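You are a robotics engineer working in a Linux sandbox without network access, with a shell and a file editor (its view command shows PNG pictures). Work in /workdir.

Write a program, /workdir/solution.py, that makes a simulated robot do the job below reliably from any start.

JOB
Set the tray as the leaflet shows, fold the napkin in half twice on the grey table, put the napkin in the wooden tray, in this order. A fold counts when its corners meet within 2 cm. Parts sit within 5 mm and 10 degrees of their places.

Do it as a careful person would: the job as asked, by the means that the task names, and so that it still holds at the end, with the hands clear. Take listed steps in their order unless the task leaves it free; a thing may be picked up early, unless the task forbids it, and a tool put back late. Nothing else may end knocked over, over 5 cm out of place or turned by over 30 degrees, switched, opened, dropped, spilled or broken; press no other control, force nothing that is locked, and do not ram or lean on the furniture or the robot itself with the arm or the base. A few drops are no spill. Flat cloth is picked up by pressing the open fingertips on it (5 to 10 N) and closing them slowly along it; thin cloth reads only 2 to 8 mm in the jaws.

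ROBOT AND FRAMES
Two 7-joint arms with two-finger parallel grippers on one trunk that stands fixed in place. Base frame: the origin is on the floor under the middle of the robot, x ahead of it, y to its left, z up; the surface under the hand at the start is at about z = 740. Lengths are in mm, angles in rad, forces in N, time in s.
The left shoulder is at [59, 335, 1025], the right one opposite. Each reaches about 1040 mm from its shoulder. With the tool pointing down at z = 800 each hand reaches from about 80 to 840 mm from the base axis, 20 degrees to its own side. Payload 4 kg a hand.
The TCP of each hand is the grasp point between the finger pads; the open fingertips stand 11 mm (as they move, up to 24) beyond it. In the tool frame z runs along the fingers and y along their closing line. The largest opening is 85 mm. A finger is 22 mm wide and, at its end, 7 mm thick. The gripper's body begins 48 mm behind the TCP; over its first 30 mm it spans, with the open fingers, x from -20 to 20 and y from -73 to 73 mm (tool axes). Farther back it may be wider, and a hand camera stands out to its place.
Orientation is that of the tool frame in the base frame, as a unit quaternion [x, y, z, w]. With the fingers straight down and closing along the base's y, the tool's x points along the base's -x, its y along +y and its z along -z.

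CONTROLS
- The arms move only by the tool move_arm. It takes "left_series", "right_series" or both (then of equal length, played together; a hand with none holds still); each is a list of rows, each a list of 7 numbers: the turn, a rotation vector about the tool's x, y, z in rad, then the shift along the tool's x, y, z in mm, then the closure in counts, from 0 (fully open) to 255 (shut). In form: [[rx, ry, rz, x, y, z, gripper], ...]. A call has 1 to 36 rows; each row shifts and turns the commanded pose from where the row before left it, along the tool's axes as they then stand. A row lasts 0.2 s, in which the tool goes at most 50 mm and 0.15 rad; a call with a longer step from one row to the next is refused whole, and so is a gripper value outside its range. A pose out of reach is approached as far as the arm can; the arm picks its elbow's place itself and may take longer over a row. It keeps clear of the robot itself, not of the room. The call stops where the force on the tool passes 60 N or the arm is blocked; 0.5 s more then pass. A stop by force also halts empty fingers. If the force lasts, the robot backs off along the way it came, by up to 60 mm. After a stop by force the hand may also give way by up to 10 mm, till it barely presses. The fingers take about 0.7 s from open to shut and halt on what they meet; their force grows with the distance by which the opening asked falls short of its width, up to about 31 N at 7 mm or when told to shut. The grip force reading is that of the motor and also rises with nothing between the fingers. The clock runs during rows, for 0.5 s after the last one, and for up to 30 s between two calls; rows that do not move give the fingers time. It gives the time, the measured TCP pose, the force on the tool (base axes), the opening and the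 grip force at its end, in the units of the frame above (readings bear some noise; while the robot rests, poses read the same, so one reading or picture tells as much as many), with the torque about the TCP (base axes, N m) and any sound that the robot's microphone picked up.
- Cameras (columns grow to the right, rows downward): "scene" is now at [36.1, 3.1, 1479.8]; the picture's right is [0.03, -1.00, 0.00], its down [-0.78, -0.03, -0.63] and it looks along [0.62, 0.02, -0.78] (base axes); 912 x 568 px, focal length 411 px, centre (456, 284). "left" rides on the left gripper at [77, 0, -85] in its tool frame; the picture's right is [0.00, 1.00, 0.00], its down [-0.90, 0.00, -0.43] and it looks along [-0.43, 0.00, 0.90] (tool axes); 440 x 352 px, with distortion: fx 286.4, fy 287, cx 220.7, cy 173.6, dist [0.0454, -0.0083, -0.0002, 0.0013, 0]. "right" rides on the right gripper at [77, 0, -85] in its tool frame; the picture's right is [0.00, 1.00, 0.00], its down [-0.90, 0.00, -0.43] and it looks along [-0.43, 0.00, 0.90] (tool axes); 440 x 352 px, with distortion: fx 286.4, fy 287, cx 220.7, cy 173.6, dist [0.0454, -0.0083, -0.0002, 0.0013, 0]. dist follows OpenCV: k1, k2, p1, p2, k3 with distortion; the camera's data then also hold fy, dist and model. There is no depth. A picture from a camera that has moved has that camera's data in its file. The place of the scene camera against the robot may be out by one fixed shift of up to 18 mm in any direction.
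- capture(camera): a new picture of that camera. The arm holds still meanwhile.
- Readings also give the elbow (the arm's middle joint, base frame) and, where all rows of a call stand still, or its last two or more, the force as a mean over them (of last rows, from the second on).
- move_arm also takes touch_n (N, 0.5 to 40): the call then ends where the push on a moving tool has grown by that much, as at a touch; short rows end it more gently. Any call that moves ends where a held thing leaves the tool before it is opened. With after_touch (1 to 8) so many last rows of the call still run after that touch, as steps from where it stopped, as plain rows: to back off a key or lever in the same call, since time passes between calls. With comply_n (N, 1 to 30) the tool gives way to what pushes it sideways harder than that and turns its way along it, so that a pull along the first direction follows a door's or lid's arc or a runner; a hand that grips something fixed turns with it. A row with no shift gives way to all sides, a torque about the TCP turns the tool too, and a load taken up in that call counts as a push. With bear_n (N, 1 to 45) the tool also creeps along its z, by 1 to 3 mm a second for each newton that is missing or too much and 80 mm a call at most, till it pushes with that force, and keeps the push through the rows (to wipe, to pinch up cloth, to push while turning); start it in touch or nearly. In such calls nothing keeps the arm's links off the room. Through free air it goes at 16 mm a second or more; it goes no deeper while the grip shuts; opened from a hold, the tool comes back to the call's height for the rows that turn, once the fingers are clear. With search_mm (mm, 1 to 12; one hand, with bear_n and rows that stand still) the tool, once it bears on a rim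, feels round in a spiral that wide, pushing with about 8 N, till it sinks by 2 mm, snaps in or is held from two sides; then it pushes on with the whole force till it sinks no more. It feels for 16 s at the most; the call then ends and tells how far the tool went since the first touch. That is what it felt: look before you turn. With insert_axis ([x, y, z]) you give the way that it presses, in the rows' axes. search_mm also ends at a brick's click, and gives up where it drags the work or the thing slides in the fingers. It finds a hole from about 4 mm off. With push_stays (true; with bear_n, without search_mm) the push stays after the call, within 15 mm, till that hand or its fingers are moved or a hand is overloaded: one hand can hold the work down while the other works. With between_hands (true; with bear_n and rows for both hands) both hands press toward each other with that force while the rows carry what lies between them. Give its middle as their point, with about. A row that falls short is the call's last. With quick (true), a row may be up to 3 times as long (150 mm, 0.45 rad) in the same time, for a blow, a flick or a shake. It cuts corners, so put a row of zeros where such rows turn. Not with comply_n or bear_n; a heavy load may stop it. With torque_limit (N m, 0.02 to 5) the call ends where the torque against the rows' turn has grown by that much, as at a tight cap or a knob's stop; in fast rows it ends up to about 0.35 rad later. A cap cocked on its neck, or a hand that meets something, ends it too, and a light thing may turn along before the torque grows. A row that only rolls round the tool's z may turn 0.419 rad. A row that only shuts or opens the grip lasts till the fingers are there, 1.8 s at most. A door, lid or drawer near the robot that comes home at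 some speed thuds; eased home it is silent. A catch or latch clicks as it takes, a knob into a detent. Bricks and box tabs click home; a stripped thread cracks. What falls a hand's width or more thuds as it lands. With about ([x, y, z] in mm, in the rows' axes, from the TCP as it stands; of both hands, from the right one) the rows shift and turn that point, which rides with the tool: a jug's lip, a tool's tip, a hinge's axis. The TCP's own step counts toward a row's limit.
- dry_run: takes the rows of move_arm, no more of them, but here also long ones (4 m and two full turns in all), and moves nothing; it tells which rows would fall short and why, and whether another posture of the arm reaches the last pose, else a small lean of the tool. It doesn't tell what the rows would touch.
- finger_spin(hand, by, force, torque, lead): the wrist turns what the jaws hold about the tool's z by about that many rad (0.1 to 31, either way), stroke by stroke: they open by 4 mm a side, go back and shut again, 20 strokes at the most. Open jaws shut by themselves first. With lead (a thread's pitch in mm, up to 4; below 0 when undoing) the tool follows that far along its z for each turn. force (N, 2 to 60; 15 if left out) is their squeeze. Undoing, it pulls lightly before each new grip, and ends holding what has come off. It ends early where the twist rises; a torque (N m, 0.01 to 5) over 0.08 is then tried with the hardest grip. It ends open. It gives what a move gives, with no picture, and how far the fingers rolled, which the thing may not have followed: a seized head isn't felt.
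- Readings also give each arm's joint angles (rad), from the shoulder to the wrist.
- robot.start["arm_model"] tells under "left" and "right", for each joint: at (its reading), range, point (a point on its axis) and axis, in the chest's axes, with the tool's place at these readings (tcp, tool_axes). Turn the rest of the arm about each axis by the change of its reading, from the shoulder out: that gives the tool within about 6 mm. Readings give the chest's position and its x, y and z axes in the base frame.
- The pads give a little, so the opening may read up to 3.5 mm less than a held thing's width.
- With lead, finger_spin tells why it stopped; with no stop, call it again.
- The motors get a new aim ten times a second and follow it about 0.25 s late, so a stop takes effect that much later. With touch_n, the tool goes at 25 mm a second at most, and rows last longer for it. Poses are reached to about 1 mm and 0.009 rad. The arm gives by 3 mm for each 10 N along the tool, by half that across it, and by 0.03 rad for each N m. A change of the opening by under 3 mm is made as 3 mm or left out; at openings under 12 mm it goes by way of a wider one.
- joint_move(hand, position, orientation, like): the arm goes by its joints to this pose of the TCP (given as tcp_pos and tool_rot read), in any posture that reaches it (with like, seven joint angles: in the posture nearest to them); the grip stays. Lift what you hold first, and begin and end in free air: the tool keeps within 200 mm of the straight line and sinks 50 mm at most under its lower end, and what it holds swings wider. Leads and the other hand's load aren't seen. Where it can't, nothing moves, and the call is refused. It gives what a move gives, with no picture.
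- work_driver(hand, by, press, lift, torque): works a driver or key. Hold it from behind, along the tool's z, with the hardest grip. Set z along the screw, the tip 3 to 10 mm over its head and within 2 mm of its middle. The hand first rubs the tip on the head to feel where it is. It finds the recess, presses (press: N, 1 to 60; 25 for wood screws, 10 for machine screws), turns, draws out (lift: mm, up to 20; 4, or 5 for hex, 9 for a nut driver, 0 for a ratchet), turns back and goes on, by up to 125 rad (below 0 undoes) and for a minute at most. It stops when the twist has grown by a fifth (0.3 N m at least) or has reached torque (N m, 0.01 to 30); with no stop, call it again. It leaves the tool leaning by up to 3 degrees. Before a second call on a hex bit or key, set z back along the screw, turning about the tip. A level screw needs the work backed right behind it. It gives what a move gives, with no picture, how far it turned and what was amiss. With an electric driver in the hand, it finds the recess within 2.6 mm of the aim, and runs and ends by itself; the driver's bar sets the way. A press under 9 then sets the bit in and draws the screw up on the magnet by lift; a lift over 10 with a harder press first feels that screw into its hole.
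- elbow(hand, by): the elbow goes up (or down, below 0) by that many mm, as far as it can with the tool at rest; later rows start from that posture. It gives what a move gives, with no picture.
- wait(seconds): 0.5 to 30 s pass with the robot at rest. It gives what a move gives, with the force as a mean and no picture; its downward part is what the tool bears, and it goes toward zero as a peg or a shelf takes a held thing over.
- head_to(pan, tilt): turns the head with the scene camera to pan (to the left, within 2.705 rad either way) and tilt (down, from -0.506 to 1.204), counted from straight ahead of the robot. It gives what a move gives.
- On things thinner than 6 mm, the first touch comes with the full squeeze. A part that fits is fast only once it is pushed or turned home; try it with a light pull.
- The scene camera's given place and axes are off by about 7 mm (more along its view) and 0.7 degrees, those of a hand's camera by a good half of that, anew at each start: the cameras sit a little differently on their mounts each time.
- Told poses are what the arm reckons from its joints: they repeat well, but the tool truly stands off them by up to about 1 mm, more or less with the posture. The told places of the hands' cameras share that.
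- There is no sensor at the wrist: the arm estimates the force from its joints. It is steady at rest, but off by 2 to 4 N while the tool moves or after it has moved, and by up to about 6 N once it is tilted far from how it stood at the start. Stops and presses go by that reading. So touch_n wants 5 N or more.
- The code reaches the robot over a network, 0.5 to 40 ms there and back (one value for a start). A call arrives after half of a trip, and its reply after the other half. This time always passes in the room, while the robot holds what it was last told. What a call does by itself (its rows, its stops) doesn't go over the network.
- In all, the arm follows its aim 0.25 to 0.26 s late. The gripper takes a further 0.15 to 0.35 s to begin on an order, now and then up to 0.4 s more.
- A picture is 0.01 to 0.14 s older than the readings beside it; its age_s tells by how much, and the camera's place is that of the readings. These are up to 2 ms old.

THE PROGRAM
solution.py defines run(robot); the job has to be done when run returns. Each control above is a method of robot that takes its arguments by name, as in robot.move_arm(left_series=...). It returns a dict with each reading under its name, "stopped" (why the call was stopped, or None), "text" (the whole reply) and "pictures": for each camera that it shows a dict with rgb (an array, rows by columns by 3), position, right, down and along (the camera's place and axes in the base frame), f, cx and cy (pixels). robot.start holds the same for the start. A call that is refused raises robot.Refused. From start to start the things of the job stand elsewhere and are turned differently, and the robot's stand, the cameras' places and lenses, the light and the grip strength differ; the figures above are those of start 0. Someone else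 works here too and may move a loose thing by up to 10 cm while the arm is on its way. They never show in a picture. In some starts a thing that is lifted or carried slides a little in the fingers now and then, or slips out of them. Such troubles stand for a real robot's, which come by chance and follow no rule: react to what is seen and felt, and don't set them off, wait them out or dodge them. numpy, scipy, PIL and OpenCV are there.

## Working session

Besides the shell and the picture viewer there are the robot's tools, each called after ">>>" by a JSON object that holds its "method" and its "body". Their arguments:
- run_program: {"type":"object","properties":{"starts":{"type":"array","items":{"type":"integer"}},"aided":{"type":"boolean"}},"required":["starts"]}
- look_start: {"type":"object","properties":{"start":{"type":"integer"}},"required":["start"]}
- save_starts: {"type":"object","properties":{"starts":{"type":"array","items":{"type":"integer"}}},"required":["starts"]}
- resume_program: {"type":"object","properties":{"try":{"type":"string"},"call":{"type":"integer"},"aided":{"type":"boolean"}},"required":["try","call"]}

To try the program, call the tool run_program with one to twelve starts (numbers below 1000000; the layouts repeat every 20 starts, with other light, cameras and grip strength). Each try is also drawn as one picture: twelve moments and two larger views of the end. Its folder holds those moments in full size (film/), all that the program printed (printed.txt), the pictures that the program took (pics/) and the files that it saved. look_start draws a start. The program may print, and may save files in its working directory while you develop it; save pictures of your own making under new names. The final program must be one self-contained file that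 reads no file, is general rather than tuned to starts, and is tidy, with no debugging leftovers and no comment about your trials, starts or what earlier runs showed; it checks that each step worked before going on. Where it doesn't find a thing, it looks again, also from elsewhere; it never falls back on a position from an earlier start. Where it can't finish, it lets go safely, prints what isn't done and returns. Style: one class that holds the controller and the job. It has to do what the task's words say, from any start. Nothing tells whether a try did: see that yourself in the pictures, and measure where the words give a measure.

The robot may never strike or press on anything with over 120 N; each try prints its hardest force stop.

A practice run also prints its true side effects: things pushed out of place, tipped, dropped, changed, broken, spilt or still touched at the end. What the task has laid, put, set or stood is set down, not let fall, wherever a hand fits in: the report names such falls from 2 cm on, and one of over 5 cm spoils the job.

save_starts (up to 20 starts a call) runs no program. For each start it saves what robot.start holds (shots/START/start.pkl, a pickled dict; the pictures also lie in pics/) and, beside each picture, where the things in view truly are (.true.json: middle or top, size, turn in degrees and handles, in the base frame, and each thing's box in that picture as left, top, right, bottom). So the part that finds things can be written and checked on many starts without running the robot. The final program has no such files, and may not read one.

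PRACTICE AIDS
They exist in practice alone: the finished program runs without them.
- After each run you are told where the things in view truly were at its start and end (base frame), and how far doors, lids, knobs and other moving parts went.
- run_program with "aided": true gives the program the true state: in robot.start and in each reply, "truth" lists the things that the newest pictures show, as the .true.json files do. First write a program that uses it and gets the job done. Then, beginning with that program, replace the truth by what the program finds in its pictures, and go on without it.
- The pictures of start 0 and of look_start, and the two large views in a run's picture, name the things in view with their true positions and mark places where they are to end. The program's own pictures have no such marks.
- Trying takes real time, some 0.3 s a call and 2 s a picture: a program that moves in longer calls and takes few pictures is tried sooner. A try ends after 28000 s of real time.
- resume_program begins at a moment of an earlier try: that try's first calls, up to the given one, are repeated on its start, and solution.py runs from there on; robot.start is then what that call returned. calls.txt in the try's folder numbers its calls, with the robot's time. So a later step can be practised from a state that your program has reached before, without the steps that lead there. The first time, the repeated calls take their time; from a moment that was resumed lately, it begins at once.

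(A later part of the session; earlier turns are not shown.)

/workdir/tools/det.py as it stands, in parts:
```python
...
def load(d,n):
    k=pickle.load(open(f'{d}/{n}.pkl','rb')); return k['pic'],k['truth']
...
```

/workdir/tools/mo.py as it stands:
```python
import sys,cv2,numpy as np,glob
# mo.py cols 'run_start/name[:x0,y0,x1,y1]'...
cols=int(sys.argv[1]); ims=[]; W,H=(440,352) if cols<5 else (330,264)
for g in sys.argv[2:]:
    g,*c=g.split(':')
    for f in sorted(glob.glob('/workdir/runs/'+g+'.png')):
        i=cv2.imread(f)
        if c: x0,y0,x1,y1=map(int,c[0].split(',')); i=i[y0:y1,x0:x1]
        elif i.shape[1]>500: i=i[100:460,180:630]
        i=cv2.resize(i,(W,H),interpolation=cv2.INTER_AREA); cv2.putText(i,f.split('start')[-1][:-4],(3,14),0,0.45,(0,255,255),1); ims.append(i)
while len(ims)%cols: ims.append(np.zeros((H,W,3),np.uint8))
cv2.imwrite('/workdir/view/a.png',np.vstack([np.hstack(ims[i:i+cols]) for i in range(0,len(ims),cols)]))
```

```bash
cd /workdir; cat src/c_vision.py src/z_tail.py; cat src/dev.py
```

```text
    # ------------------------------------------------------------------ seeing

    def picture(self, camera):
        shot = self.robot.capture(camera=camera)["pictures"][camera]
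        return Record(camera=camera, rgb=shot["rgb"], position=np.array(shot["position"]),
                      axes=np.array([shot["right"], shot["down"], shot["along"]]).T,
                      focal=(shot["f"], shot.get("fy", shot["f"])), centre=(shot["cx"] - 0.5, shot["cy"] - 0.5),
                      lens=shot.get("dist", np.zeros(5)), gap=self.asked.get(camera))

    def look(self, hand, target, distance, yaw=0.0, lean=0.3):
        self.travel(hand, *self.viewpoint(hand, target, distance, yaw, lean))
        return self.picture(hand)

    def camera_pose(self, pic):
        mount = self.mount[pic.camera]
        return pic.position + pic.axes @ mount[:3], pic.axes @ Rotation.from_rotvec(mount[3:]).as_matrix()

    def project(self, pic, points):
        """Column and row of the points, and whether they are in view and not behind the fingers."""
        eye, axes = self.camera_pose(pic)
        local = (points - eye) @ axes
        x, y = np.moveaxis(local[..., :2] / np.maximum(local[..., 2:], 1), -1, 0)
        k1, k2, p1, p2, k3 = pic.lens
        r2 = np.minimum(x * x + y * y, 2)
        radial = 1 + r2 * (k1 + r2 * (k2 + r2 * k3))
        col = pic.focal[0] * (x * radial + 2 * p1 * x * y + p2 * (r2 + 2 * x * x)) + pic.centre[0]
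        row = pic.focal[1] * (y * radial + 2 * p2 * x * y + p1 * (r2 + 2 * y * y)) + pic.centre[1]
        rows, cols = pic.rgb.shape[:2]
        seen = (col > 2) & (col < cols - 3) & (row > 2) & (row < rows - 3)
        if pic.gap == OPEN:
            seen &= (row < pic.centre[1] + 35) | (abs(col - pic.centre[0]) < 86)
        elif pic.gap is not None:
            seen &= row < pic.centre[1] + 12
        return col, row, seen

    def overhead(self, pic, low, high):
        """The picture as seen from above between two corners on the table, with edges and hues.

        An edge is a complex number with twice the gradient's angle, and a size of about 1
        wherever the picture has a clear line, be it bright or in shadow.
        """
        eye, axes = self.camera_pose(pic)
        scale = max(pic.focal[0] * axes[2, 2] / (TABLE + 20 - eye[2]), 0.6)
        x, y = np.meshgrid(*[np.arange(low[i], high[i], 1 / scale) for i in (0, 1)], indexing="ij")
        col, row, seen = self.project(pic, np.stack([x, y, np.full_like(x, TABLE)], -1))
        rgb = cv2.remap(pic.rgb, col.astype(np.float32), row.astype(np.float32), cv2.INTER_LINEAR)
        logs = np.log(cv2.GaussianBlur(rgb / np.float32(self.grey.get(pic.camera, 1)), (0, 0), 0.8) + 12)
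        slope = np.gradient(logs, axis=0) + 1j * np.gradient(logs, axis=1)
        power = (abs(slope) ** 2).sum(2) + 1e-9
        usual = cv2.GaussianBlur(power, (0, 0), 3) + power / 2 + 0.03 ** 2
        warm, yellow = logs[..., 0] - logs[..., 1], logs[..., 1] - logs[..., 2]
        hues = {"blue": warm + yellow < -0.35,
                "red": (warm > 0.4) & (yellow < 0.75 * warm),
                "cloth": (warm > 0.35) & (yellow < 0.4 * warm),
                "yellow": (yellow > 0.45) & (warm < 0.4),
                "wood": (warm > 0.15) & (warm < 0.6) & (yellow > 0.2),
                "grey": (abs(warm) < 0.25) & (abs(yellow) < 0.4)}
        return Record(rgb=rgb, seen=seen, light=logs.mean(2), warm=warm, yellow=yellow, hues=hues,
                      edge=seen * (slope ** 2).sum(2) / np.sqrt(power * usual),
                      low=np.array(low[:2]), scale=scale, foot=complex(*eye[:2]), height=eye[2] - TABLE)

    def learn_grey(self, pics, low, high):
        """Takes the colour that prevails on this part of the table as the camera's grey."""
        views = [self.overhead(pic, low, high) for pic in pics]
        pixels = np.vstack([view.rgb[view.seen] for view in views]) + 1.0
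        self.grey[pics[0].camera] = np.median(pixels / pixels.mean(1, keepdims=True), axis=0)

    @staticmethod
    def sample(view, layer, at, smooth=False):
        """Values of a layer at table points given as x + iy; zero outside the view."""
        i, j = (at.real - view.low[0]) * view.scale, (at.imag - view.low[1]) * view.scale
        if smooth:
            return map_coordinates(layer, [i, j], order=1)
        i, j = np.rint(i).astype(int), np.rint(j).astype(int)
        rows, cols = layer.shape
        return layer[i.clip(0, rows - 1), j.clip(0, cols - 1)] * ((i >= 0) & (i < rows) & (j >= 0) & (j < cols))

    @staticmethod
    def on_table(view, level, z):
        """Where points at x + iy and height z appear in the view."""
        return view.foot + (level - view.foot) * view.height / (view.height + TABLE - z)

    def cast(self, view, points, poses):
        """Where the points of an upright thing at these poses appear in the view, and their normals."""
        x, y, z, yaw, _ = poses.T[..., None]
        turn = np.exp(1j * yaw)
        return (self.on_table(view, x + 1j * y + turn * (points[:, 0] + 1j * points[:, 1]), z + points[:, 2]),
                turn * np.exp(1j * points[:, 3]))

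    def silhouette(self, view, shape, poses, seam=False):
        """Points round the outline of a round body in the view, or along the near side of its seam.

        Each is the body's farthest point in a direction given as level part and rise.
        """
        x, y, z, yaw, tilt = poses.T[..., None]
        radius, height = np.transpose(shape.seam if seam else shape.body) - [[0], [shape.pivot]]
        middle, z, lean = x + 1j * y, z + shape.pivot, np.sin(tilt) * np.exp(1j * yaw)
        eye_level, eye_rise = view.foot - middle, view.height + TABLE - z
        level = np.exp(1j * np.arange(20) * np.pi / 10)
        rise = -(eye_level / level).real / eye_rise
        if seam:
            share = np.hypot(1, rise) / np.hypot(abs(eye_level), eye_rise)
            level, rise = level + share * eye_level, rise + share * eye_rise
        along = (lean * level.conj()).real + rise * np.cos(tilt)
        across = np.sqrt(abs(level) ** 2 + rise ** 2 - along ** 2 + 1e-9)
        outer = ((along / across)[..., None] * height + radius).argmax(2)
        out = radius[outer] / across
        up = height[outer] - out * along
        return self.on_table(view, middle + up * lean + out * level, z + up * np.cos(tilt) + out * rise)

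    @staticmethod
    def probes(corners, weight):
        """Points on the sides of polygons, and the factors that make an edge along them count positive."""
        sides = np.roll(corners, -1, 1) - corners + 1e-6
        factors = -sides.conj() / sides * abs(sides) / abs(sides).sum(1, keepdims=True) * weight / 2
        return [(corners + share * sides, factors) for share in (0.25, 0.75)]

    def match(self, views, kind, poses, smooth=False):
        """How well a thing of this kind explains the views at each pose: up to about 0.8."""
        shape = SHAPES[kind]
        edges, hue, weight = np.zeros((3, len(poses)))
        for view in views:
            some = self.sample(view, view.seen, self.cast(view, circles((0, shape.pivot))[:1], poses)[0][:, 0])
            at, normal = self.cast(view, shape.rims, poses[some])
            upright = poses[some, 4:] == 0
            probes = [(at, upright / normal ** 2)]
            if shape.body:
                corners = self.silhouette(view, shape, poses[some])
                probes += self.probes(corners, 20)
                spots = (corners + corners.mean(1, keepdims=True)) / 2
            else:
                spots = self.cast(view, shape.spots, poses[some])[0]
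            if shape.seam and not upright.all():
                probes += self.probes(self.silhouette(view, shape, poses[some], seam=True), 5)
            at, factors = map(np.hstack, zip(*probes))
            factors /= abs(factors).sum(1, keepdims=True)
            share = (self.sample(view, view.seen, at) * abs(factors)).sum(1)
            edges[some] += (self.sample(view, view.edge, at, smooth) * factors).real.sum(1)
            hue[some] += share * self.sample(view, view.hues[shape.hue], spots).mean(1)
            weight[some] += share
        return edges / (weight + 0.2) * np.minimum(2 * hue / (weight + 1e-6), 1)

    def best_match(self, views, kind, poses, steps):
        """The thing at the best of these poses (x, y, z, yaw, tilt), refined from such steps down."""
        if not len(poses):
            return Record(kind=kind, score=0.0)
        scores = [self.match(views, kind, poses[i:i + 20000]) for i in range(0, len(poses), 20000)]
        pose = poses[np.concatenate(scores).argmax()]
        near = grid(*[np.arange(-2, 3) * step if step else [0] for step in steps])
        for fine in (1.5, 0.75, 0.3, 0.12):
            scores = self.match(views, kind, pose + fine * near, smooth=True)
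            pose = pose + fine * near[scores.argmax()]
        return Record(kind=kind, at=pose[:3], yaw=pose[3], tilt=pose[4], score=scores.max())

    def search(self, views, kind, places, stances=None):
        """The best match for a part among these places, upright or else in these stances (yaw, tilt)."""
        shape = SHAPES[kind]
        if shape.hue != "grey":
            spread = np.ones((3, 3) if kind == "spoon" else (25, 25))
            level, z = places[:, :2] @ [1, 1j], places[:, 2] + shape.pivot
            places = places[sum(self.sample(view, cv2.dilate(np.uint8(view.hues[shape.hue] & view.seen), spread),
                                            self.on_table(view, level, z)) for view in views) > 0]
        if stances is None:
            stances = grid(np.arange(0, 2 * np.pi, 0.07) if kind == "spoon" else [0], [0])
        poses = np.c_[np.repeat(places, len(stances), 0), np.tile(stances, (len(places), 1))]
        return self.best_match(views, kind, poses, (1, 1, 0, 0.02 * (len(stances) > 1), 0))

    @staticmethod
    def front_edge(views):
        """The x at which the dark floor gives way to the table."""
        xs = np.arange(150, 520, 0.5)
        rises = []
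        for view in views:
            at = xs[:, None] + 1j * np.arange(-350, 350, 10)
            rise = np.gradient(BreakfastJob.sample(view, view.light, at, smooth=True), axis=0)
            whole = cv2.erode(np.uint8(view.seen), np.ones((7, 7)), borderValue=0)
            rises.append(rise * BreakfastJob.sample(view, whole, at))
        return xs[np.hstack(rises).sum(1).argmax()]


    # ------------------------------------------------------------------ the job

    def withdraw(self):
        """Sets down whatever the hands still hold and takes them away."""
        holding = [hand for hand in HANDS if self.asked[hand] == 0]
        if holding:
            self.move({hand: [(flat(self.pose(hand)[0]) + (TABLE + 30) * Z,)] for hand in holding}, touch_n=8)
            self.move({hand: [(None, None, min(self.opening(hand) + 18, OPEN))] for hand in holding})
            self.lift_off(*holding)
        for hand in reversed(HANDS):
            self.park(hand)

    def run(self):
        steps = {"finding the things": self.find_things, "setting the tray": self.set_tray,
                 "folding the napkin": self.fold_napkin, "putting the napkin in the tray": self.stow_napkin}
        try:
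            for name, step in list(steps.items()):
                step()
                del steps[name]
        except (RuntimeError, self.robot.Refused) as trouble:
            print(f"Not done: {', '.join(steps)} ({trouble}).")
        try:
            self.withdraw()
        except (RuntimeError, self.robot.Refused) as trouble:
            print(f"The hands could not be taken away ({trouble}).")


def run(robot):
    BreakfastJob(robot).run()


# ======== dev harness ========
import os, time, pickle, traceback
START=int(os.getcwd().split('start')[-1].split('_')[0]) if 'start' in os.getcwd() else 0
def log(*a):
    with open('log.txt','a') as f: print(*a,file=f)
KN={'egg cup':'cup','boiled egg':'egg','egg spoon':'spoon','salt pot':'shaker','pepper pot':'shaker','mustard pot':'mustard','mustard lid':'lid','breakfast tray':'tray','pulp holder':'holder'}
class Spy:
    def __init__(s,r): s.r=r; s.start=r.start; s.Refused=r.Refused; s.n=0; s.k=0; s.truth=r.start.get('truth') or []; s.job=None; s.inhand=None; s.known={}; s.ey=0; s.ns=0; s.quiet=0
    def things(s,kind): return [t for t in s.truth if KN.get(t['name'])==kind]
    def near(s,kind,at):
        T=s.things(kind); return min(T,key=lambda t:apart(t['centre'],at)) if T else None
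    def __getattr__(s,name):
        def f(**kw):
            try: r=getattr(s.r,name)(**kw)
            except s.r.Refused as e: log('  refused',name,str(e)[:100]); raise
            s.n+=1; s.truth=r.get('truth') or s.truth
            if 'left_elbow' in r: s.ey=max(s.ey,r['left_elbow'][1])
            if name=='capture':
                c=kw['camera']; tag='p%03d'%s.k; s.k+=1; pic=r['pictures'][c]
                pickle.dump(dict(pic=pic,camera=c,truth=r.get('truth'),mount=s.job.mount[c].copy(),grey=s.job.grey.get(c),gap=s.job.asked.get(c),call=s.n),open(tag+'.pkl','wb')); cv2.imwrite(tag+'.png',pic['rgb'][:,:,::-1])
            if r.get('stopped') and not (s.quiet and 'left the tool' in r['stopped']): log('  [%d] stopped:'%s.n,r['stopped'][11:70],np.round(r['right_tcp_pos']),'w',r['right_gripper_width'],'F',r['right_force'])
            if name=='move_arm' and 'out of reach' in r['text']: s.short(r)
            if 'right_tcp_pos' in r and s.truth: s.watch(r)
            return r
        return f
    def short(s,r):
        s.ns+=1
        if s.ns<4: log('  [%d] SHORT'%s.n,[l[:5]+l[l.rfind('(row'):][:75] for l in r['text'].split('\n') if 'reach' in l])
    def watch(s,r):
        h=s.job.held; p=np.array(r['right_tcp_pos']); R=Rotation.from_quat(r['right_tool_rot']).as_matrix()
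        if h is None: s.inhand=None
        else:
            t=s.near(h.kind,p)
            if t:
                v=np.r_[(np.array(t['centre'])-p)@R,t['tilt']]
                if s.inhand is not None and abs(v-s.inhand).max()>2.5: log('  [%d] SLIDE'%s.n,h.kind,s.inhand.round(),'->',v.round(),'at',t['centre'],'w',r['right_gripper_width'])
                s.inhand=v
        for name in KN:
            T=[np.array(t['centre']) for t in s.truth if t['name']==name]; old=s.known.get(name,[])
            if len(T)<len(old): continue
            for c in T:
                if len(T)==len(old) and min(np.linalg.norm(c-o) for o in old)>2.5 and not (h is not None and KN[name]==h.kind): log('  [%d] MOVED'%s.n,name,[o.tolist() for o in old],'->',c,'tcp',p.round())
            s.known[name]=T
class Dev(BreakfastJob):
    held=None
    def err(s,f):
        if not hasattr(f,'at'): return 'none'
        t=s.robot.near(f.kind,f.at)
        if t is None: return '%s s%.2f'%(f.kind,f.score)
        e=(f.at+(SHAPES[f.kind].height/2-SHAPES[f.kind].pivot)*np.sin(f.tilt)*toward(f.yaw))[:2]-t['centre'][:2]; o='%s s%.2f e(%.1f,%.1f)'%(t['name'].replace('egg ','').replace(' pot',''),f.score,*e)
        if t['tilt']>4 or f.tilt: o+=' T%d/%d y%d z%.1f'%(np.degrees(f.tilt),t['tilt'],np.degrees(wrap(f.yaw)),f.at[2]+SHAPES[f.kind].pivot+(SHAPES[f.kind].height/2-SHAPES[f.kind].pivot)*np.cos(f.tilt)-t['centre'][2])
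        if f.kind in('spoon','tray'): o+=' %.1fd'%np.degrees(wrap(f.yaw-np.radians(t['yaw']+90*(f.kind=='spoon'))))
        return o
    def spot_tray(s): super().spot_tray(); log('spot',s.err(s.tray),'front',s.front)
    def close_in_on_tray(s,*a): super().close_in_on_tray(*a); log('close',s.err(s.tray))
    def fit_tray(s,*a,**k):
        n=super().fit_tray(*a,**k); log('  fit n',n,s.err(s.tray),*([s.mount['right'][:3].round(1),np.degrees(s.mount['right'][3:]).round(2)] if k else [])); return n
    def body_light(s,v,p):
        x=super().body_light(v,p); log('light',s.err(p),round(x,2)); return x
    def find_parts(s):
        try: super().find_parts()
        finally: log('parts',*[s.err(p)+';' for p in s.parts+[s.holder] if p],'front',s.front)
    def sight(s,*a):
        f=super().sight(*a); log('  sight p%d'%(s.robot.k-1),s.err(f)); return f
    def seek(s,p,g): log('  SEEK',p.kind); super().seek(p,g)
    def search_fallen(s,*a): f=super().search_fallen(*a); log('  fallen p%d'%(s.robot.k-1),s.err(f)); return f
    def best_match(s,v,kind,poses,steps):
        f=super().best_match(v,kind,poses,steps)
        if steps[4]: log('  egg p%d'%(s.robot.k-1),s.err(f))
        return f
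    def take(s,part,axes):
        s.part=part; h=super().take(part,axes)
        if h is None: log('  MISS w',s.opening('right'))
        else: s.held=part
        return h
    def plan_grasp(s,*a):
        r=super().plan_grasp(*a); log('  plan',*([tool_angles(r[0])[:2].round(2),tool_angles(r[1])[:2].round(2)] if r else ['NONE'])); return r
    def release(s,w):
        t=s.robot.near(s.part.kind,s.pose('right')[0]); log('  release',t and (t['foot_top_z'],t['tilt']),'w',s.opening('right'),'Fz',s.now['right_force'][2]); s.held=None; super().release(w)
    def set_part(s,part,name,place):
        log('[%d]'%s.robot.n,name); super().set_part(part,name,place); t=s.robot.near(part.kind,part.at); T=s.robot.things('tray')
        if t: log('SET',name,'off',(np.array(t['centre'][:2])-place()[0][:2]).round(1),'z',t['foot_top_z'],'tilt',t['tilt'])
    def nap(s):
        n=[t for t in s.robot.truth if t['name']=='napkin']
        return np.array(n[0]['own_corners'],float) if n else None
    def napinfo(s,n=None):
        K=s.nap()
        if K is None: return ''
        D=np.linalg.norm(K[:,None]-K,axis=2); P=np.sort(D[np.triu_indices(4,1)]); o=' M%d'%P[-1] if P[-1]<100 else ' m%d,%d'%(P[0],P[1]) if P[0]<100 else ''
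        if P[-1]<100: o+=' AB%d,%d'%tuple(((K[0]+K[1]-K[2]-K[3])/2)[:2].round())
        if n is not None and globals().get('CORNERS'):
            for c in n.corners:
                near=K[apart(K,c)<45]
                if len(near): o+=' (%d,%d)'%tuple((near.mean(0)-c)[:2].round())
        return o
    def see_napkin(s,*a):
        k=s.robot.k; n=super().see_napkin(*a); log('N p%d%s f%s'%(s.robot.k-1,'+'*(s.robot.k-k-1),s.folds(n)),(n.middle[:2]-[s.front,0]).round().astype(int),'%.2f'%n.yaw,np.r_[n.lengths,n.widths].round().astype(int),s.napinfo(n)); return n
    def pinch(s,p):
        r=super().pinch(p); log('N pinch',r,*[s.opening(h) for h in p]); return r
    def lies_as_seen(s,n):
        r=super().lies_as_seen(n)
        if not r: log('N NOT as seen')
        return r
    def clamp(s,y):
        r=super().clamp(y); s.robot.capture(camera='right'); K=s.nap(); o=''
        if K is not None: I=(K-s.tips('right'))@s.pose('right')[1]; o=I[np.linalg.norm(I,axis=1)<80][:,[0,2]].round().astype(int).ravel()
        log('N clamp',r,s.opening('right'),o); return r
    def smooth_tuck(s):
        super().smooth_tuck()
    def look_left(s,t): s.robot.capture(camera='scene'); K=s.nap(); log('N',t,K is not None and (K.mean(0)[:2].round(),s.napinfo()))
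    def fold_napkin(s): s.robot.quiet=1; log('[%d] napkin'%s.robot.n,'front',s.front); super().fold_napkin()
    def unclamp(s,*a): log('N unclamp',s.opening('right'),np.round(s.now['right_joint angles'][4:],1)); super().unclamp(*a)
def run(robot):
    t=time.time(); spy=Spy(robot); job=spy.job=Dev(spy)
    try: (globals().get('main') or Dev.run)(job)
    except Exception: log('CRASH',traceback.format_exc())
    spy.watch=lambda r:0; log('real',round(time.time()-t),'clock',job.now['clock'],'calls',spy.n)
    if globals().get('AWAY',True):
        try:
            robot.head_to(pan=-2.5,tilt=-0.3)
            for h in HANDS: job.park(h); job.go(h,(np.array([640,SHOULDER[h][1],1400]),tool(0,2.5)),step=45,turn=0.14)
        except Exception: pass
```

```bash
cd /workdir; cat src/d_tray.py
```

```text
    # ------------------------------------------------------------------ finding the tray

    def on_tray(self, x, y, height=RECESS_FLOOR):
        along = toward(self.tray.yaw)
        return self.tray.at + np.multiply.outer(x, along) + np.multiply.outer(y, left_of(along)) \
            + np.multiply.outer(height, Z)

    def in_tray_frame(self, places):
        return (places[..., :2] - self.tray.at[:2]) @ [1, 1j] * np.exp(-1j * self.tray.yaw)

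    def off_tray(self, places):
        """How far these places lie outside the tray's outline; negative inside."""
        local = self.in_tray_frame(places)
        return np.maximum(abs(local.real) - 190, abs(local.imag) - 115)

    def recess_edges(self, pic, reach):
        """For each recess point that shows: the nearest rim in the picture, its normal and a weight."""
        x, y, height, normal = RECESSES.T[..., None]
        steps = np.arange(-reach, reach + 0.1, 0.25)
        col, row, seen = self.project(pic, self.on_tray(x + steps * np.cos(normal), y + steps * np.sin(normal), height))
        logs = cv2.GaussianBlur(np.log(pic.rgb / np.float32(self.grey[pic.camera]) + 7), (0, 0), 0.7)
        red, green, blue = (map_coordinates(logs[..., i], [row, col], order=1) for i in range(3))
        rise = 4 * np.gradient(red + green, axis=1) / 2
        index, each = rise.argmax(1), np.arange(len(rise))
        wood = ((red - green > 0.12) & (red - green < 0.75) & (green - blue > 0.1)).all(1)
        good = seen.all(1) & wood & (index > 0) & (index < len(steps) - 1) & (rise[each, index] > 0.04)
        ends = [np.hstack(self.project(pic, self.on_tray(x - s * np.sin(normal), y + s * np.cos(normal), height))[:2])
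                for s in (-1, 1)]
        across = (ends[1] - ends[0]) @ [[0, 1], [-1, 0]]
        across *= (np.minimum(rise[each, index] / 0.12, 1) / np.linalg.norm(across, axis=1))[:, None]
        return good, np.c_[col[each, index], row[each, index]][good], across[good]

    def fit_tray(self, pics, calibrate=False):
        """Fits the tray's pose, and on demand the camera's mount, to the rims of the recesses."""
        camera = pics[0].camera
        first = np.r_[self.tray.at[:2], self.tray.yaw]
        leeway = np.array([10, 10, 0.03, 4, 4, 4, 0.005, 0.005, 0.005])

        def misfit(values, edges):
            self.tray.at, self.tray.yaw = np.r_[values[:2], TABLE], values[2]
            if calibrate:
                self.mount[camera] = values[3:].copy()
            points = self.on_tray(*RECESSES.T[:3])
            gaps = [((np.transpose(self.project(pic, points[good])[:2]) - pixels) * across).sum(1)
                    for pic, (good, pixels, across) in zip(pics, edges)]
            drift = np.r_[values[:3] - first, values[3:]] / leeway[:len(values)]
            return np.concatenate(gaps + [np.repeat(drift / 2, 12 if calibrate else 1)])

        values = np.r_[first, self.mount[camera]] if calibrate else first
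        for reach in (8, 6, 4, 3, 2) if calibrate else (4, 3, 2):
            edges = [self.recess_edges(pic, reach) for pic in pics]
            values = least_squares(misfit, values, args=(edges,), loss="soft_l1", f_scale=0.5,
                                   x_scale=leeway[:len(values)]).x
            gaps = misfit(values, edges)
        return (abs(gaps) < 1).sum()

    def spot_tray(self):
        """Finds the table's edge and the tray roughly with the head's camera."""
        for pan in (0.0, -0.3, 0.3):
            self.now = self.robot.head_to(pan=pan, tilt=0.95)
            pic = self.picture("scene")
            self.front = self.front_edge([self.overhead(pic, (140, -400), (540, 400))])
            self.learn_grey([pic], (self.front + 20, -350), (self.front + 130, 400))
            view = self.overhead(pic, (self.front, -650), (self.front + 650, 450))
            poses = grid(self.front + np.arange(130, 480, 6), np.arange(-400, 200, 6), [TABLE],
                         np.arange(0, 2 * np.pi, 0.05), [0])
            wood = cv2.blur(np.float32(view.hues["wood"]), (100, 100))
            poses = poses[self.sample(view, wood, poses[:, :2] @ [1, 1j]) > 0.7]
            self.tray = self.best_match([view], "tray", poses, (2, 2, 0, 0.01, 0))
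            if self.tray.score > 0.15:
                return
        raise RuntimeError("the tray was not found")

    def close_in_on_tray(self, spread):
        """Finds the tray, and which way round it lies, in the right hand's picture of all of it."""
        pic = self.look("right", self.tray.at, 400, lean=0.44)
        view = self.overhead(pic, self.tray.at - 250 - spread, self.tray.at + 250 + spread)
        shifts, turns = np.arange(-spread, spread, 3), np.arange(-spread, spread, 6) / 400
        poses = np.r_[self.tray.at, self.tray.yaw, 0] + grid(shifts, shifts, [0], np.r_[turns, turns + np.pi], [0])
        tray = self.best_match([view], "tray", poses, (1, 1, 0, 0.005, 0))
        if tray.score < 0.15:
            raise RuntimeError("the tray was not found from close by")
        self.tray = tray

    def calibrate_on_tray(self):
        """Measures the tray, and how the right camera sits on its hand, from several sides."""
        self.close_in_on_tray(45)
        pics = [self.look("right", self.on_tray(x, y, INSERT_TOP), distance, yaw, lean)
                for x, y, distance, yaw, lean in ((100, -50, 210, 0, 0.2), (150, 0, 230, 1.4, 0.2),
                                                  (100, 0, 230, 2.8, 0), (50, 0, 230, -1.4, 0.2),
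                                                  (100, 50, 210, 0, 0.2))]
        if self.fit_tray(pics, calibrate=True) < 200:
            raise RuntimeError("the tray's recesses could not be measured")

    # ------------------------------------------------------------------ finding the parts

    def survey(self):
        """Views of the table's front part, each place from more than one side."""
        stations = ((250, -380), (80, -380), (80, -230), (80, -80), (80, 70), (80, 220), (250, 130), (250, -20))
        pics = [self.look("right", np.array([self.front + x, y, TABLE]), 330) for x, y in stations]
        self.learn_grey(pics, (self.front + 30, -350), (self.front + 150, 200))
        return [self.overhead(pic, (self.front - 70, -560), (self.front + 480, 450)) for pic in pics]

    @staticmethod
    def discs(things):
        """Rows of x, y, radius and top for these things as obstacles."""
        return np.array([[*(thing.at + x * toward(thing.yaw))[:2], radius, thing.at[2] + SHAPES[thing.kind].height]
                         for thing in things for x, radius in SHAPES[thing.kind].discs]).reshape(-1, 4)

    def vacant(self, places, others):
        """Those of the places that none of the other things stands on."""
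        discs = self.discs(others)
        return places[(apart(places[:, None], discs) > discs[:, 2] + 5).all(1)]

    def resting_places(self, xs, ys):
        """A grid of points on the table, or on the tray where that covers it."""
        places = grid(xs, ys, [TABLE])
        height = np.where(self.in_tray_frame(places).real < INSERT_EDGE, TRAY_FLOOR, INSERT_TOP - 2)
        return places + np.outer(height * (self.off_tray(places) < 0), Z)

    def find_parts(self):
        """Finds every loose part and the egg holder; tells salt from pepper by the lighter body."""
        views = []
        places = self.resting_places(self.front + np.arange(-4, 400, 2), np.arange(-480, 380, 2))
        places = places[self.off_tray(places) > 5]
        turns = np.arange(0, 2 * np.pi, 0.04)
        beside = np.c_[37 * np.cos(turns), 37 * np.sin(turns), 0 * turns, turns, 0 * turns]
        for _ in range(2):
            views += self.survey()
            self.parts = []
            for kind, count in PART_COUNTS.items():
                for _ in range(count):
                    part = self.search(views, kind, self.vacant(places, self.parts))
                    if part.score > GOOD_MATCH[kind]:
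                        self.parts.append(part)
            if len(self.parts) == sum(PART_COUNTS.values()):
                poses = np.vstack([np.r_[egg.at, 0, 0] + beside for egg in self.of_kind("egg")])
                self.holder = self.best_match(views, "holder", poses, (1, 1, 0, 0.015, 0))
                if self.holder.score > 0.2:
                    break
        else:
            raise RuntimeError("not all parts of the tray were found")
        self.front = self.front_edge(views) + 3
        for egg in self.of_kind("egg"):
            egg.at[2] += HOLDER_SEAT * (apart(egg.at, self.holder.at) < 45)
        for shaker in self.of_kind("shaker"):
            pic = self.look("right", shaker.at + 25 * Z, 250, lean=-0.2)
            views.append(self.overhead(pic, shaker.at - 90, shaker.at + 90))
        self.parts.sort(key=lambda part: self.body_light(views, part) if part.kind == "shaker" else 0)

    def of_kind(self, kind):
        return [part for part in self.parts if part.kind == kind]

    def besides(self, part):
        return [other for other in self.parts if other is not part]

    def body_light(self, views, shaker):
        """Brightness of a shaker's body against the table round it, in the views from the side."""
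        lights, weights = [], []
        for view in views:
            pose = np.array([[*shaker.at, np.angle(view.foot - complex(*shaker.at[:2])), 0]])
            body = self.cast(view, grid([14], [-4, 0, 4], [20, 26, 32], [0]), pose)[0]
            table = self.cast(view, circles((34, 0)), pose)[0]
            table = table[self.sample(view, view.seen, table)]
            if self.sample(view, view.seen, body).all():
                lights.append(np.median(self.sample(view, view.light, body))
                              - np.percentile(self.sample(view, view.light, table), 60))
                weights.append((abs(view.foot - complex(*shaker.at[:2])) / view.height) ** 3)
        return np.average(lights, weights=weights)

    def sight(self, part, radius):
        """Looks for the part in the right camera's picture within radius of its place."""
        view = self.overhead(self.picture("right"), part.at - radius - 90, part.at + radius + 90)
        shifts = np.arange(-radius, radius + 1, 1.5)
        others = [other for other in self.parts if apart(other.at, part.at) > 15]
        places = self.vacant(part.at + grid(shifts, shifts, [0]), others)
        return self.search([view], part.kind, places, np.array([[part.yaw, part.tilt]]) if part.tilt else None)

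    def search_fallen(self, views, kind, places):
        """The best match for a part that may stand on one of these places or lie on its side there."""
        shape, standing = SHAPES[kind], self.search(views, kind, places)
        if not shape.body:
            return standing
        stances = grid(np.arange(0, 2 * np.pi, np.pi / (12 if len(places) > 1000 else 30)), [np.pi / 2])
        lying = self.search(views, kind, places - shape.sinking * Z, stances)
        return lying if lying.score > max(standing.score, GOOD_LYING_MATCH) else standing

    def examine(self, part):
        """Measures the place and tilt of a round part from three sides. Tells whether it was seen."""
        pivot = self.pivot(part)
        views = [self.overhead(self.look("right", pivot, 230, yaw, -0.4), pivot - 150, pivot + 150)
                 for yaw in (-2.1, 0, 2.1)]
        if part.kind == "egg":
            shifts = np.arange(-9, 10, 3)
            poses = grid(shifts, shifts, shifts, np.arange(0, 2 * np.pi, np.pi / 8), np.arange(0.05, 1.8, 0.2))
            found = self.best_match(views, "egg", np.r_[part.at, 0, 0] + poses, (1, 1, 1, 0.15, 0.04))
            found.yaw += np.pi * (found.tilt < 0)
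            found.tilt = abs(found.tilt) * (abs(found.tilt) > LEAST_TILT)
        else:
            shifts = np.arange(-24, 25, 2)
            places = self.vacant(self.resting_places(pivot[0] + shifts, pivot[1] + shifts), self.besides(part))
            found = self.search_fallen(views, part.kind, places)
        return self.adopt(part, found)

    @staticmethod
    def adopt(part, found):
        """Takes the found pose for the part's if the match is good, and tells whether it is."""
        good = found.score > GOOD_MATCH[part.kind]
        if good:
            part.at, part.yaw, part.tilt = found.at, found.yaw, found.tilt
        return good

    def seek(self, part, goal):
        """Looks again for a part that is not where it was: first round there, then everywhere."""
        places = self.resting_places(self.front + np.arange(-4, 500, 3), np.arange(-600, 400, 3))
        places = np.vstack([self.vacant(places, self.besides(part)), goal])
        for everywhere in (False, True):
            if everywhere:
                views = self.survey()
                views.append(self.overhead(self.look("right", self.tray.at, 400), self.tray.at - 250, self.tray.at + 250))
            else:
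                views = [self.overhead(self.look("right", part.at, 330, yaw, lean), part.at - 230, part.at + 230)
                         for yaw, lean in ((-0.7, 0.44), (0.7, 0.1), (2.2, 0.1))]
            found = self.search_fallen(views, part.kind, places[everywhere | (apart(places, part.at) < 150)])
            if self.adopt(part, found) and (not SHAPES[part.kind].body or self.examine(part)):
                return
        raise RuntimeError(f"the {part.kind} is lost")

    # ------------------------------------------------------------------ setting the tray

    @staticmethod
    def clearance(position, axes, opening, discs):
        """Room between the hand at this pose and the obstacles."""
        tip, gap = fingertip(opening), opening / 2
        half = np.vstack([grid([-11, 0, 11], [gap, gap + 7], [tip]),
                          grid([-11, 0, 11], [gap, gap + 12], [tip - 12, tip - 25, tip - 38]),
                          grid([-16, 0, 16], [gap + 15, gap + 30], [tip - 46]),
                          grid([-20, 20], [0, 25, 50, 70], [-48]),
                          grid([-55, 67, 100], [0, 18], [-78]),
                          grid([-45, 45], [0, 30], [-105, -135])])
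        points = position + np.vstack([half, half * [1, -1, 1]]) @ axes.T
        room = np.maximum(apart(points[:, None], discs) - discs[:, 2], points[:, 2:] - discs[:, 3])
        return room.min(initial=50)

    @staticmethod
    def pivot(part):
        return part.at + SHAPES[part.kind].pivot * Z

    def grasp_pose(self, part, axes):
        """The TCP's place for holding the part, with the fingertips 8 mm below its pivot."""
        shape = SHAPES[part.kind]
        point = self.pivot(part) + shape.offset * toward(part.yaw) + 7 * abs(axes[2, 0]) * Z
        return point - (fingertip(shape.width) - 8) * axes[:, 2]

    def plan_grasp(self, part, goal):
        """Tool axes for taking the part and for setting it down as the goal, with room round the fingers.

        Their leans about the closing line differ by the tilt that the part is to lose.
        """
        around = self.discs(self.besides(part) + [self.holder] * (part.kind != "egg"))
        rim = self.on_tray(*box(0, 0, 364, 214, TRAY_RIM, 14, 0).T[:3])
        around = np.vstack([around, np.c_[rim[:, :2], np.full(len(rim), 9), rim[:, 2]]])
        width, righting = SHAPES[part.kind].width, part.tilt - goal.tilt

        def cost(at, axes, position, opening):
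            twist = abs(wrap(tool_angles(axes)[0] - heading(at - SHOULDER["right"])))
            if twist > 2.85 or not all(NEAREST < self.stretch("right", position + rise * Z, axes) < FARTHEST
                                       for rise in (0, 110)):
                return np.inf
            room = self.clearance(position, axes, opening, around[apart(around, at) > 12])
            if righting > 0.6 and (room < 2 or abs(self.posture("right", position, axes)[5]) > 1.9):
                return np.inf
            return twist + 0.5 * max(0, 10 - room) + 3 * max(0, 3 - room)

        any_yaw, plans = np.arange(0, 2 * np.pi, 0.15), []
        choices = [(any_yaw, any_yaw, 0)]
        if part.kind == "spoon" or part.tilt:
            choices = [([part.yaw + turn], any_yaw if righting else [goal.yaw + turn], righting * np.cos(turn))
                       for turn in (0, np.pi)]
        least, most = -0.31 - righting / 4, 0.51 + righting / 3
        for takes, sets, change in choices:
            for lean in np.arange(max(least, least - change) + 0.01, min(most, most - change), 0.05):
                taking, take = min(((cost(part.at, axes, self.grasp_pose(part, axes), width + 18), axes)
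                                    for axes in (tool(yaw, lean) for yaw in takes)), key=itemgetter(0))
                hold = (self.grasp_pose(part, take) - self.pivot(part)) @ take
                putting, put = min(((cost(goal.at, axes, self.pivot(goal) + axes @ hold, width + 8), axes)
                                    for axes in (tool(yaw, lean + change) for yaw in sets)), key=itemgetter(0))
                plans.append((taking + putting + 4 * abs(lean) + 6 * abs(lean + change), take, put))
        total, take, put = min(plans, key=itemgetter(0), default=(np.inf, None, None))
        return (take, put) if total < np.inf else None

    def holds(self, part):
        return abs(self.opening("right") - SHAPES[part.kind].width + 1.5) < 5

    def aim_at(self, part, place):
        """Brings the open hand over the part and makes sure of its pose. Gives the grasp's plan."""
        for _ in range(5):
            plan = self.plan_grasp(part, place())
            if plan is None:
                return None
            self.travel("right", self.grasp_pose(part, plan[0]) + 105 * Z, plan[0])
            at, yaw = part.at, part.yaw
            if not self.adopt(part, self.sight(part, 20)):
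                self.seek(part, place().at)
                continue
            turned = wrap(part.yaw - yaw) * (part.kind == "spoon")
            if apart(part.at, at) < 8 and abs(turned) < 0.15:
                return Rotation.from_rotvec(turned * Z).as_matrix() @ plan[0], plan[1]
        raise RuntimeError(f"the {part.kind} could not be seen clearly")

    def take(self, part, axes):
        """Takes the part up. Gives the TCP's place from its pivot in tool axes, or None after a miss."""
        width = SHAPES[part.kind].width
        position = self.grasp_pose(part, axes)
        self.go("right", (position + 45 * Z, axes, width + 18), (None, None, None, 2))
        if not self.go("right", (position, axes), step=5, touch_n=8):
            self.go("right", (None, None, width + 4), (None, None, 0))
            if self.holds(part):
                hold = (self.pose("right")[0] - self.pivot(part)) @ axes * [1, 0, 1]
                self.go("right", (position + 15 * Z,), (position + 95 * Z,), step=15)
                return hold
        self.release(width + 18)
        return None

    def put(self, part, place, axes, hold):
        """Carries the held part to the pose that place() gives and sets it down. Tells whether it got there.

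        Where the part comes to bear too high, it may be on a rim: the hand then feels for the
        recess a little to each side.
        """
        def seat():
            turned = Rotation.from_rotvec((place().yaw - planned.yaw) * Z).as_matrix() @ axes
            return self.pivot(place()) + turned @ hold, turned

        planned = place()
        if self.holds(part) and part.tilt - planned.tilt > 0.6:
            self.go("right", (self.pose("right")[0] + 80 * Z,))
            self.travel("right", seat()[0] + 150 * Z, axes)
        elif self.holds(part) and not self.go("right", (seat()[0] + 95 * Z, axes), step=35):
            self.fit_tray([self.picture("right")])
        if self.holds(part):
            position, axes_there = seat()
            self.go("right", (position + 95 * Z, axes_there), (position + 25 * Z,), (None, None, None, 2))
            ahead = unit(flat(axes_there[:, 0]))
            for shift in (0 * ahead, -ahead, ahead, left_of(ahead), -left_of(ahead), 0 * ahead):
                if not self.holds(part):
                    break
                aim = position + 2.5 * shift
                self.go("right", (aim + 12 * Z, axes_there), (None, None, None, 2))
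                self.go("right", (aim - 0.5 * Z, axes_there, None, 7), touch_n=6)
                if self.pose("right")[0][2] < position[2] + 2.5:
                    break
        arrived, goal = self.holds(part), place()
        part.at = goal.at if arrived else flat(self.pose("right")[0]) + TABLE * Z
        part.yaw, part.tilt = goal.yaw, goal.tilt
        self.release(SHAPES[part.kind].width + 8)
        return arrived

    def release(self, opening):
        """Opens the right hand that far and draws it straight up."""
        position = self.pose("right")[0]
        self.go("right", (None, None, opening), (None, None, None, 2))
        self.go("right", (position + 20 * Z, None, None, 3), (position + 105 * Z,), (None, None, OPEN))

    def sits(self, part, goal):
        """Whether the pictures show the part upright at the goal."""
        if part.kind == "egg":
            return self.examine(part) and apart(part.at, goal.at) < 6 and not part.tilt
        return (self.adopt(part, self.sight(part, 12)) and apart(part.at, goal.at) < 4
                and (part.kind != "spoon" or abs(wrap(part.yaw - goal.yaw)) < 0.12))

    def make_room(self, part):
        """Moves what stands on the table too close to a fallen part into the compartment."""
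        axes = tool(part.yaw)
        hand = self.grasp_pose(part, axes), axes, SHAPES[part.kind].width + 18
        for other in self.besides(part):
            movable = other.kind != "egg" and not other.tilt and self.off_tray(other.at) > 0
            if movable and self.clearance(*hand, self.discs([other])) < 2:
                siding = max(self.on_tray(*SIDINGS.T, TRAY_FLOOR), key=lambda at: apart(self.discs(self.parts), at).min())
                self.set_part(other, other.kind, lambda: (siding, self.tray.yaw + np.pi / 2))

    def set_part(self, part, name, spot):
        """Brings the part to the point and yaw that spot() gives, and checks that it sits there.

        What one grasp cannot bring there is first laid in the compartment and turned: a spoon
        toward its place, a fallen part with its top toward the robot.
        """
        def place():
            at, yaw = spot()
            return Record(kind=part.kind, at=at, yaw=yaw, tilt=0.0)

        def stopover():
            at = self.on_tray(*COMPARTMENT, TRAY_FLOOR - SHAPES[part.kind].sinking * np.sin(part.tilt) ** 2)
            yaw = heading(SHOULDER["right"] - at) if part.tilt else spot()[1]
            goal = Record(kind=part.kind, at=at, yaw=part.yaw + np.clip(wrap(yaw - part.yaw), -2, 2), tilt=part.tilt)
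            return lambda: goal

        for _ in range(8):
            if part.tilt:
                self.make_room(part)
            goal, plan = place, self.aim_at(part, place)
            if plan is None:
                goal = stopover()
                plan = self.aim_at(part, goal)
            if plan is None:
                raise RuntimeError(f"the {name} is out of reach")
            hold = self.take(part, plan[0])
            if hold is None:
                continue
            if not self.put(part, goal, plan[1], hold) or part.tilt:
                self.seek(part, place().at)
            elif goal is place and self.sits(part, place()):
                return
        raise RuntimeError(f"the {name} could not be set in its place")

    def set_tray(self):
        """The leaflet's steps: pots, lid, cups, eggs, spoons."""
        def recess(xy):
            return lambda: (self.on_tray(*xy), self.tray.yaw + np.pi / 2)

        def atop(bearer, height):
            return lambda: (bearer.at + height * Z, 0.0)

        mustard, = self.of_kind("mustard")
        for part, (name, xy) in zip([mustard] + self.of_kind("shaker"), POT_PLACES.items()):
            self.set_part(part, name, recess(xy))
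        self.set_part(self.of_kind("lid")[0], "mustard lid", atop(mustard, LID_SEAT))
        for cup, xy in zip(self.of_kind("cup"), CUP_PLACES):
            self.set_part(cup, "egg cup", recess(xy))
        for egg, cup in zip(self.of_kind("egg"), self.of_kind("cup")):
            self.set_part(egg, "egg", atop(cup, EGG_SEAT))
        for spoon, xy in zip(self.of_kind("spoon"), SPOON_PLACES):
            self.set_part(spoon, "spoon", recess(xy))

    def find_things(self):
        for hand in HANDS:
            self.park(hand)
        self.spot_tray()
        self.learn_grey([self.look("right", np.array([self.front + 100, -80, TABLE]), 330)],
                        (self.front + 20, -350), (self.front + 150, 200))
        self.calibrate_on_tray()
        self.find_parts()
```

```bash
cd /workdir; cat tools/ft.sh tools/fl.sh tools/fm.sh tools/rl.sh; tools/ft.sh 054 | cut -c1-220
```

```text
#!/bin/bash
for d in /workdir/runs/$1_*; do echo "${d##*start} $(grep -h PAR $d/log.txt | cut -c6-) $(grep '^T' $d/log.txt | sed -E 's/fall [-0-9,]+ //') $(grep -E '^N p[0-9].* M' $d/log.txt | sed -E 's/.* M/M/;s/ AB/:/' | tr '\n' '|')"; done
#!/bin/bash
for d in /workdir/runs/$1_*; do echo "${d##*start} $(grep -h PAR $d/log.txt | cut -c6-) | $(grep -E '^N p[0-9]' $d/log.txt | grep -v ' f0' | sed -E 's/^N p[0-9]+\+* (f[^ ]*) .*\] +([mM].*)/\1 \2/;s/^f[12] //' | uniq | tr '\n' '|') $(head -c 200 $d/printed.txt | sed 's/.*(/(/')"; grep -E "refused|SHORT|stopped.*(passed|blocked)|CRASH|MOVED (breakfast|pulp)|False|NOT" $d/log.txt | cut -c1-130|head -3; done
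#!/bin/bash
cd /workdir; A=""; B=""
for d in runs/$1_*; do n=${d##*/}; f=$(grep -E "^N p[0-9].* M[0-9]" $d/log.txt | head -1 | sed -E 's/N p([0-9]+).*/\1/'); g=$(grep -E "^N p[0-9].* M[0-9]" $d/log.txt | tail -1 | sed -E 's/N p([0-9]+).*/\1/'); [ -n "$f" ] && A="$A $(printf "$n/p%03d:125,10,355,194" $f)" && B="$B $(printf "$n/p%03d:105,15,335,199" $g)"; done
python3 tools/mo.py ${2:-6} $A $B
#!/bin/bash
for d in /workdir/runs/$1; do echo "== ${d##*start}"; sed -n '/^parts/,$p' $d/log.txt | tail -n +2 | grep -vE "fit n|MOVED|left the tool|DROPPED" | sed -E 's/boiled //;s/ +/ /g;s/: row.*(changed by as muc|blocked)//;s/ w [0-9.]+ F .*//;s/ Fz.*//;s/release/rel/;s/fallen/f/;s/sight/s/;s/egg p([0-9]+) egg/E\1/;s/(s|f) p([0-9]+) [a-z ]+ s0/\1\2 /;s/\.0([],])/\1/g' | tr '\n' '|' | sed -E 's/\|(\[[0-9]+\] [a-z])/\n\1/g'; echo; done
220  25 0 30 T far2,-3 sl0(1) held -22,8,36 L-2,0 M14:-10,-4|M8:-4,4|M5:2,2|
221  19 -0.6 30 T L-3,-2 far3,-2 sl-1(0) held -19,10,34 M12:-4,0|M9:1,0|M21:-16,-7|
222  25 0 0 T L2,2 far2,-2 sl-8(1) held -22,8,35 M16:-7,-6|M8:-6,2|M8:-5,0|M11:-10,3|
223  19 0 30 T far1,-3 sl3(2) held -17,16,34 L-4,-7 M9:-2,3|M8:4,-2|M8:-1,-6|
224  25 -0.6 30 T L-4,-1 far2,-2 sl6(3) held -29,14,34 L2,-5 M9:-6,-4|M8:-5,3|M5:1,0|
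225  19 0 0  
226  25 0 30 T far2,-3 sl0(1) held -30,10,34 L5,-1 M13:-4,4|M5:1,-2|M5:-2,-2|
227  19 -0.6 30 T L-3,-4 far3,-3 sl4(3) held -15,12,34 L-2,-2 M10:-2,0|M8:0,-2|M9:-4,-4|
228  25 0 0 T far1,-3 sl1(4) held -21,14,36 L-4,-6 M15:-10,2|M9:2,2|M7:2,-4|
229  19 0 30 T L0,-2 far2,-1 sl4(2) held -13,18,34 L-4,-7 M10:-2,6|M9:6,0|M11:-2,-10|
230  25 -0.6 30 T far2,-1 sl0(3) held -32,10,34 L6,0 M10:-2,-6|M10:-6,-2|M13:-7,-3|M9:-6,4|
231  19 0 0 T far3,-1 sl-3(1) held -20,11,34 L2,0 M12:-2,1|M12:0,4|M19:-14,-4|
```

```bash
cd /workdir; cat tools/mo.py; for s in 220 222 224 230; do echo == $s; grep -E '^N' runs/054_start$s/log.txt | tail -7 | cut -c1-110; done; python3 -c "
import pickle,glob
k=pickle.load(open(sorted(glob.glob('runs/054_start220/p*.pkl'))[-1],'rb'))
print([t for t in k['truth'] if t['name']=='napkin'])"
```

```text
import sys,cv2,numpy as np,glob
# mo.py cols 'run_start/name[:x0,y0,x1,y1]'...
cols=int(sys.argv[1]); ims=[]; W,H=(440,352) if cols<5 else (330,264)
for g in sys.argv[2:]:
    g,*c=g.split(':')
    for f in sorted(glob.glob('/workdir/runs/'+g+'.png')):
        i=cv2.imread(f)
        if c: x0,y0,x1,y1=map(int,c[0].split(',')); i=i[y0:y1,x0:x1]
        elif i.shape[1]>500: i=i[100:460,180:630]
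        i=cv2.resize(i,(W,H),interpolation=cv2.INTER_AREA); cv2.putText(i,f.split('start')[-1][:-4],(3,14),0,0.45,(0,255,255),1); ims.append(i)
while len(ims)%cols: ims.append(np.zeros((H,W,3),np.uint8))
cv2.imwrite('/workdir/view/a.png',np.vstack([np.hstack(ims[i:i+cols]) for i in range(0,len(ims),cols)]))
== 220
N p6 f1 [142 200] 0.03 [311 285 142 149]  m6,7
N p7 f1 [131 204] 0.02 [307 290 144 149]  m6,7
N clamp True 1.9 [  7 -32   1 -32]
N p14 f2 [212 211] -0.13 [152 149 164 151]  M14 AB-10,-4
N p15 f2 [ 40 219] -0.01 [148 150 156 151]  M8 AB-4,4
N clamp True 3.2 [ 11 -34  11 -29   6 -34   4 -27]
N p17 f2 [ 325 -319] 0.12 [156 152 147 154]  M5 AB2,2
== 222
N p7 f1 [130 207] 0.04 [305 292 144 150]  m5,7
N clamp True 2.1 [  7 -35   2 -32]
N p14 f2 [206 208] 0.05 [140 151 161 153]  M16 AB-7,-6
N p15 f2 [ 36 219] 0.03 [151 157 148 151]  M8 AB-6,2
N p16 f2 [ 45 219] 0.03 [151 152 153 152]  M8 AB-5,0
N clamp True 2.8 [  1 -48  -1 -44   1 -35  -1 -27]
N p18 f2 [ 310 -315] -0.04 [153 154 151 157]  M11 AB-10,3
== 224
N p5 f1 [181 200] 0.02 [309 290 141 151]  m6,7
N p6 f1 [133 218] 0.01 [309 289 143 151]  m6,7
N clamp True 2.1 [  3 -33  -1 -30]
N p13 f2 [217 225] -0.21 [154 150 166 152]  M9 AB-6,-4
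N p14 f2 [ 39 219] 0.01 [150 152 157 150]  M8 AB-5,3
N clamp True 3.2 [ 11 -32   9 -32   6 -33   2 -27]
N p16 f2 [300 -82] 0.04 [154 151 147 154]  M5 AB1,0
== 230
N p7 f1 [135 219] 0.02 [306 287 143 150]  m6,6
N clamp True 1.9 [  6 -33   1 -30]
N p14 f2 [223 225] -0.19 [143 150 161 152]  M10 AB-2,-6
N p15 f2 [ 39 218] 0.04 [151 157 150 152]  M10 AB-6,-2
N p16 f2 [ 44 218] 0.00 [152 154 155 151]  M13 AB-7,-3
N clamp True 4.0 [ 11 -41  10 -36   5 -32   1 -26]
N p18 f2 [ 297 -170] -0.03 [152 150 150 155]  M9 AB-6,4
[{'name': 'napkin', 'centre': [727.0, -322.0, 751.0], 'corners': [[646.0, -260.0, 750.0], [655.0, -405.0, 749.0], [801.0, -389.0, 757.0], [791.0, -239.0, 752.0]], 'top_z': 770.0, 'own_corners': [[650.0, -257.0, 751.0], [650.0, -260.0, 751.0], [646.0, -260.0, 750.0], [649.0, -261.0, 749.0]], 'lies_open': 0.27}]
```

```bash
cd /workdir; python3 tools/mo.py 4 '054_start220/p014:125,10,355,194' '054_start220/p015:125,10,355,194' '054_start220/p016' '054_start220/p017:105,15,335,199' '054_start224/p013:125,10,355,194' '054_start224/p014:125,10,355,194' '054_start224/p015' '054_start224/p016:105,15,335,199' '054_start222/p014:125,10,355,194' '054_start222/p016:125,10,355,194' '054_start222/p017' '054_start222/p018:105,15,335,199'
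```

```text
(no output)
```

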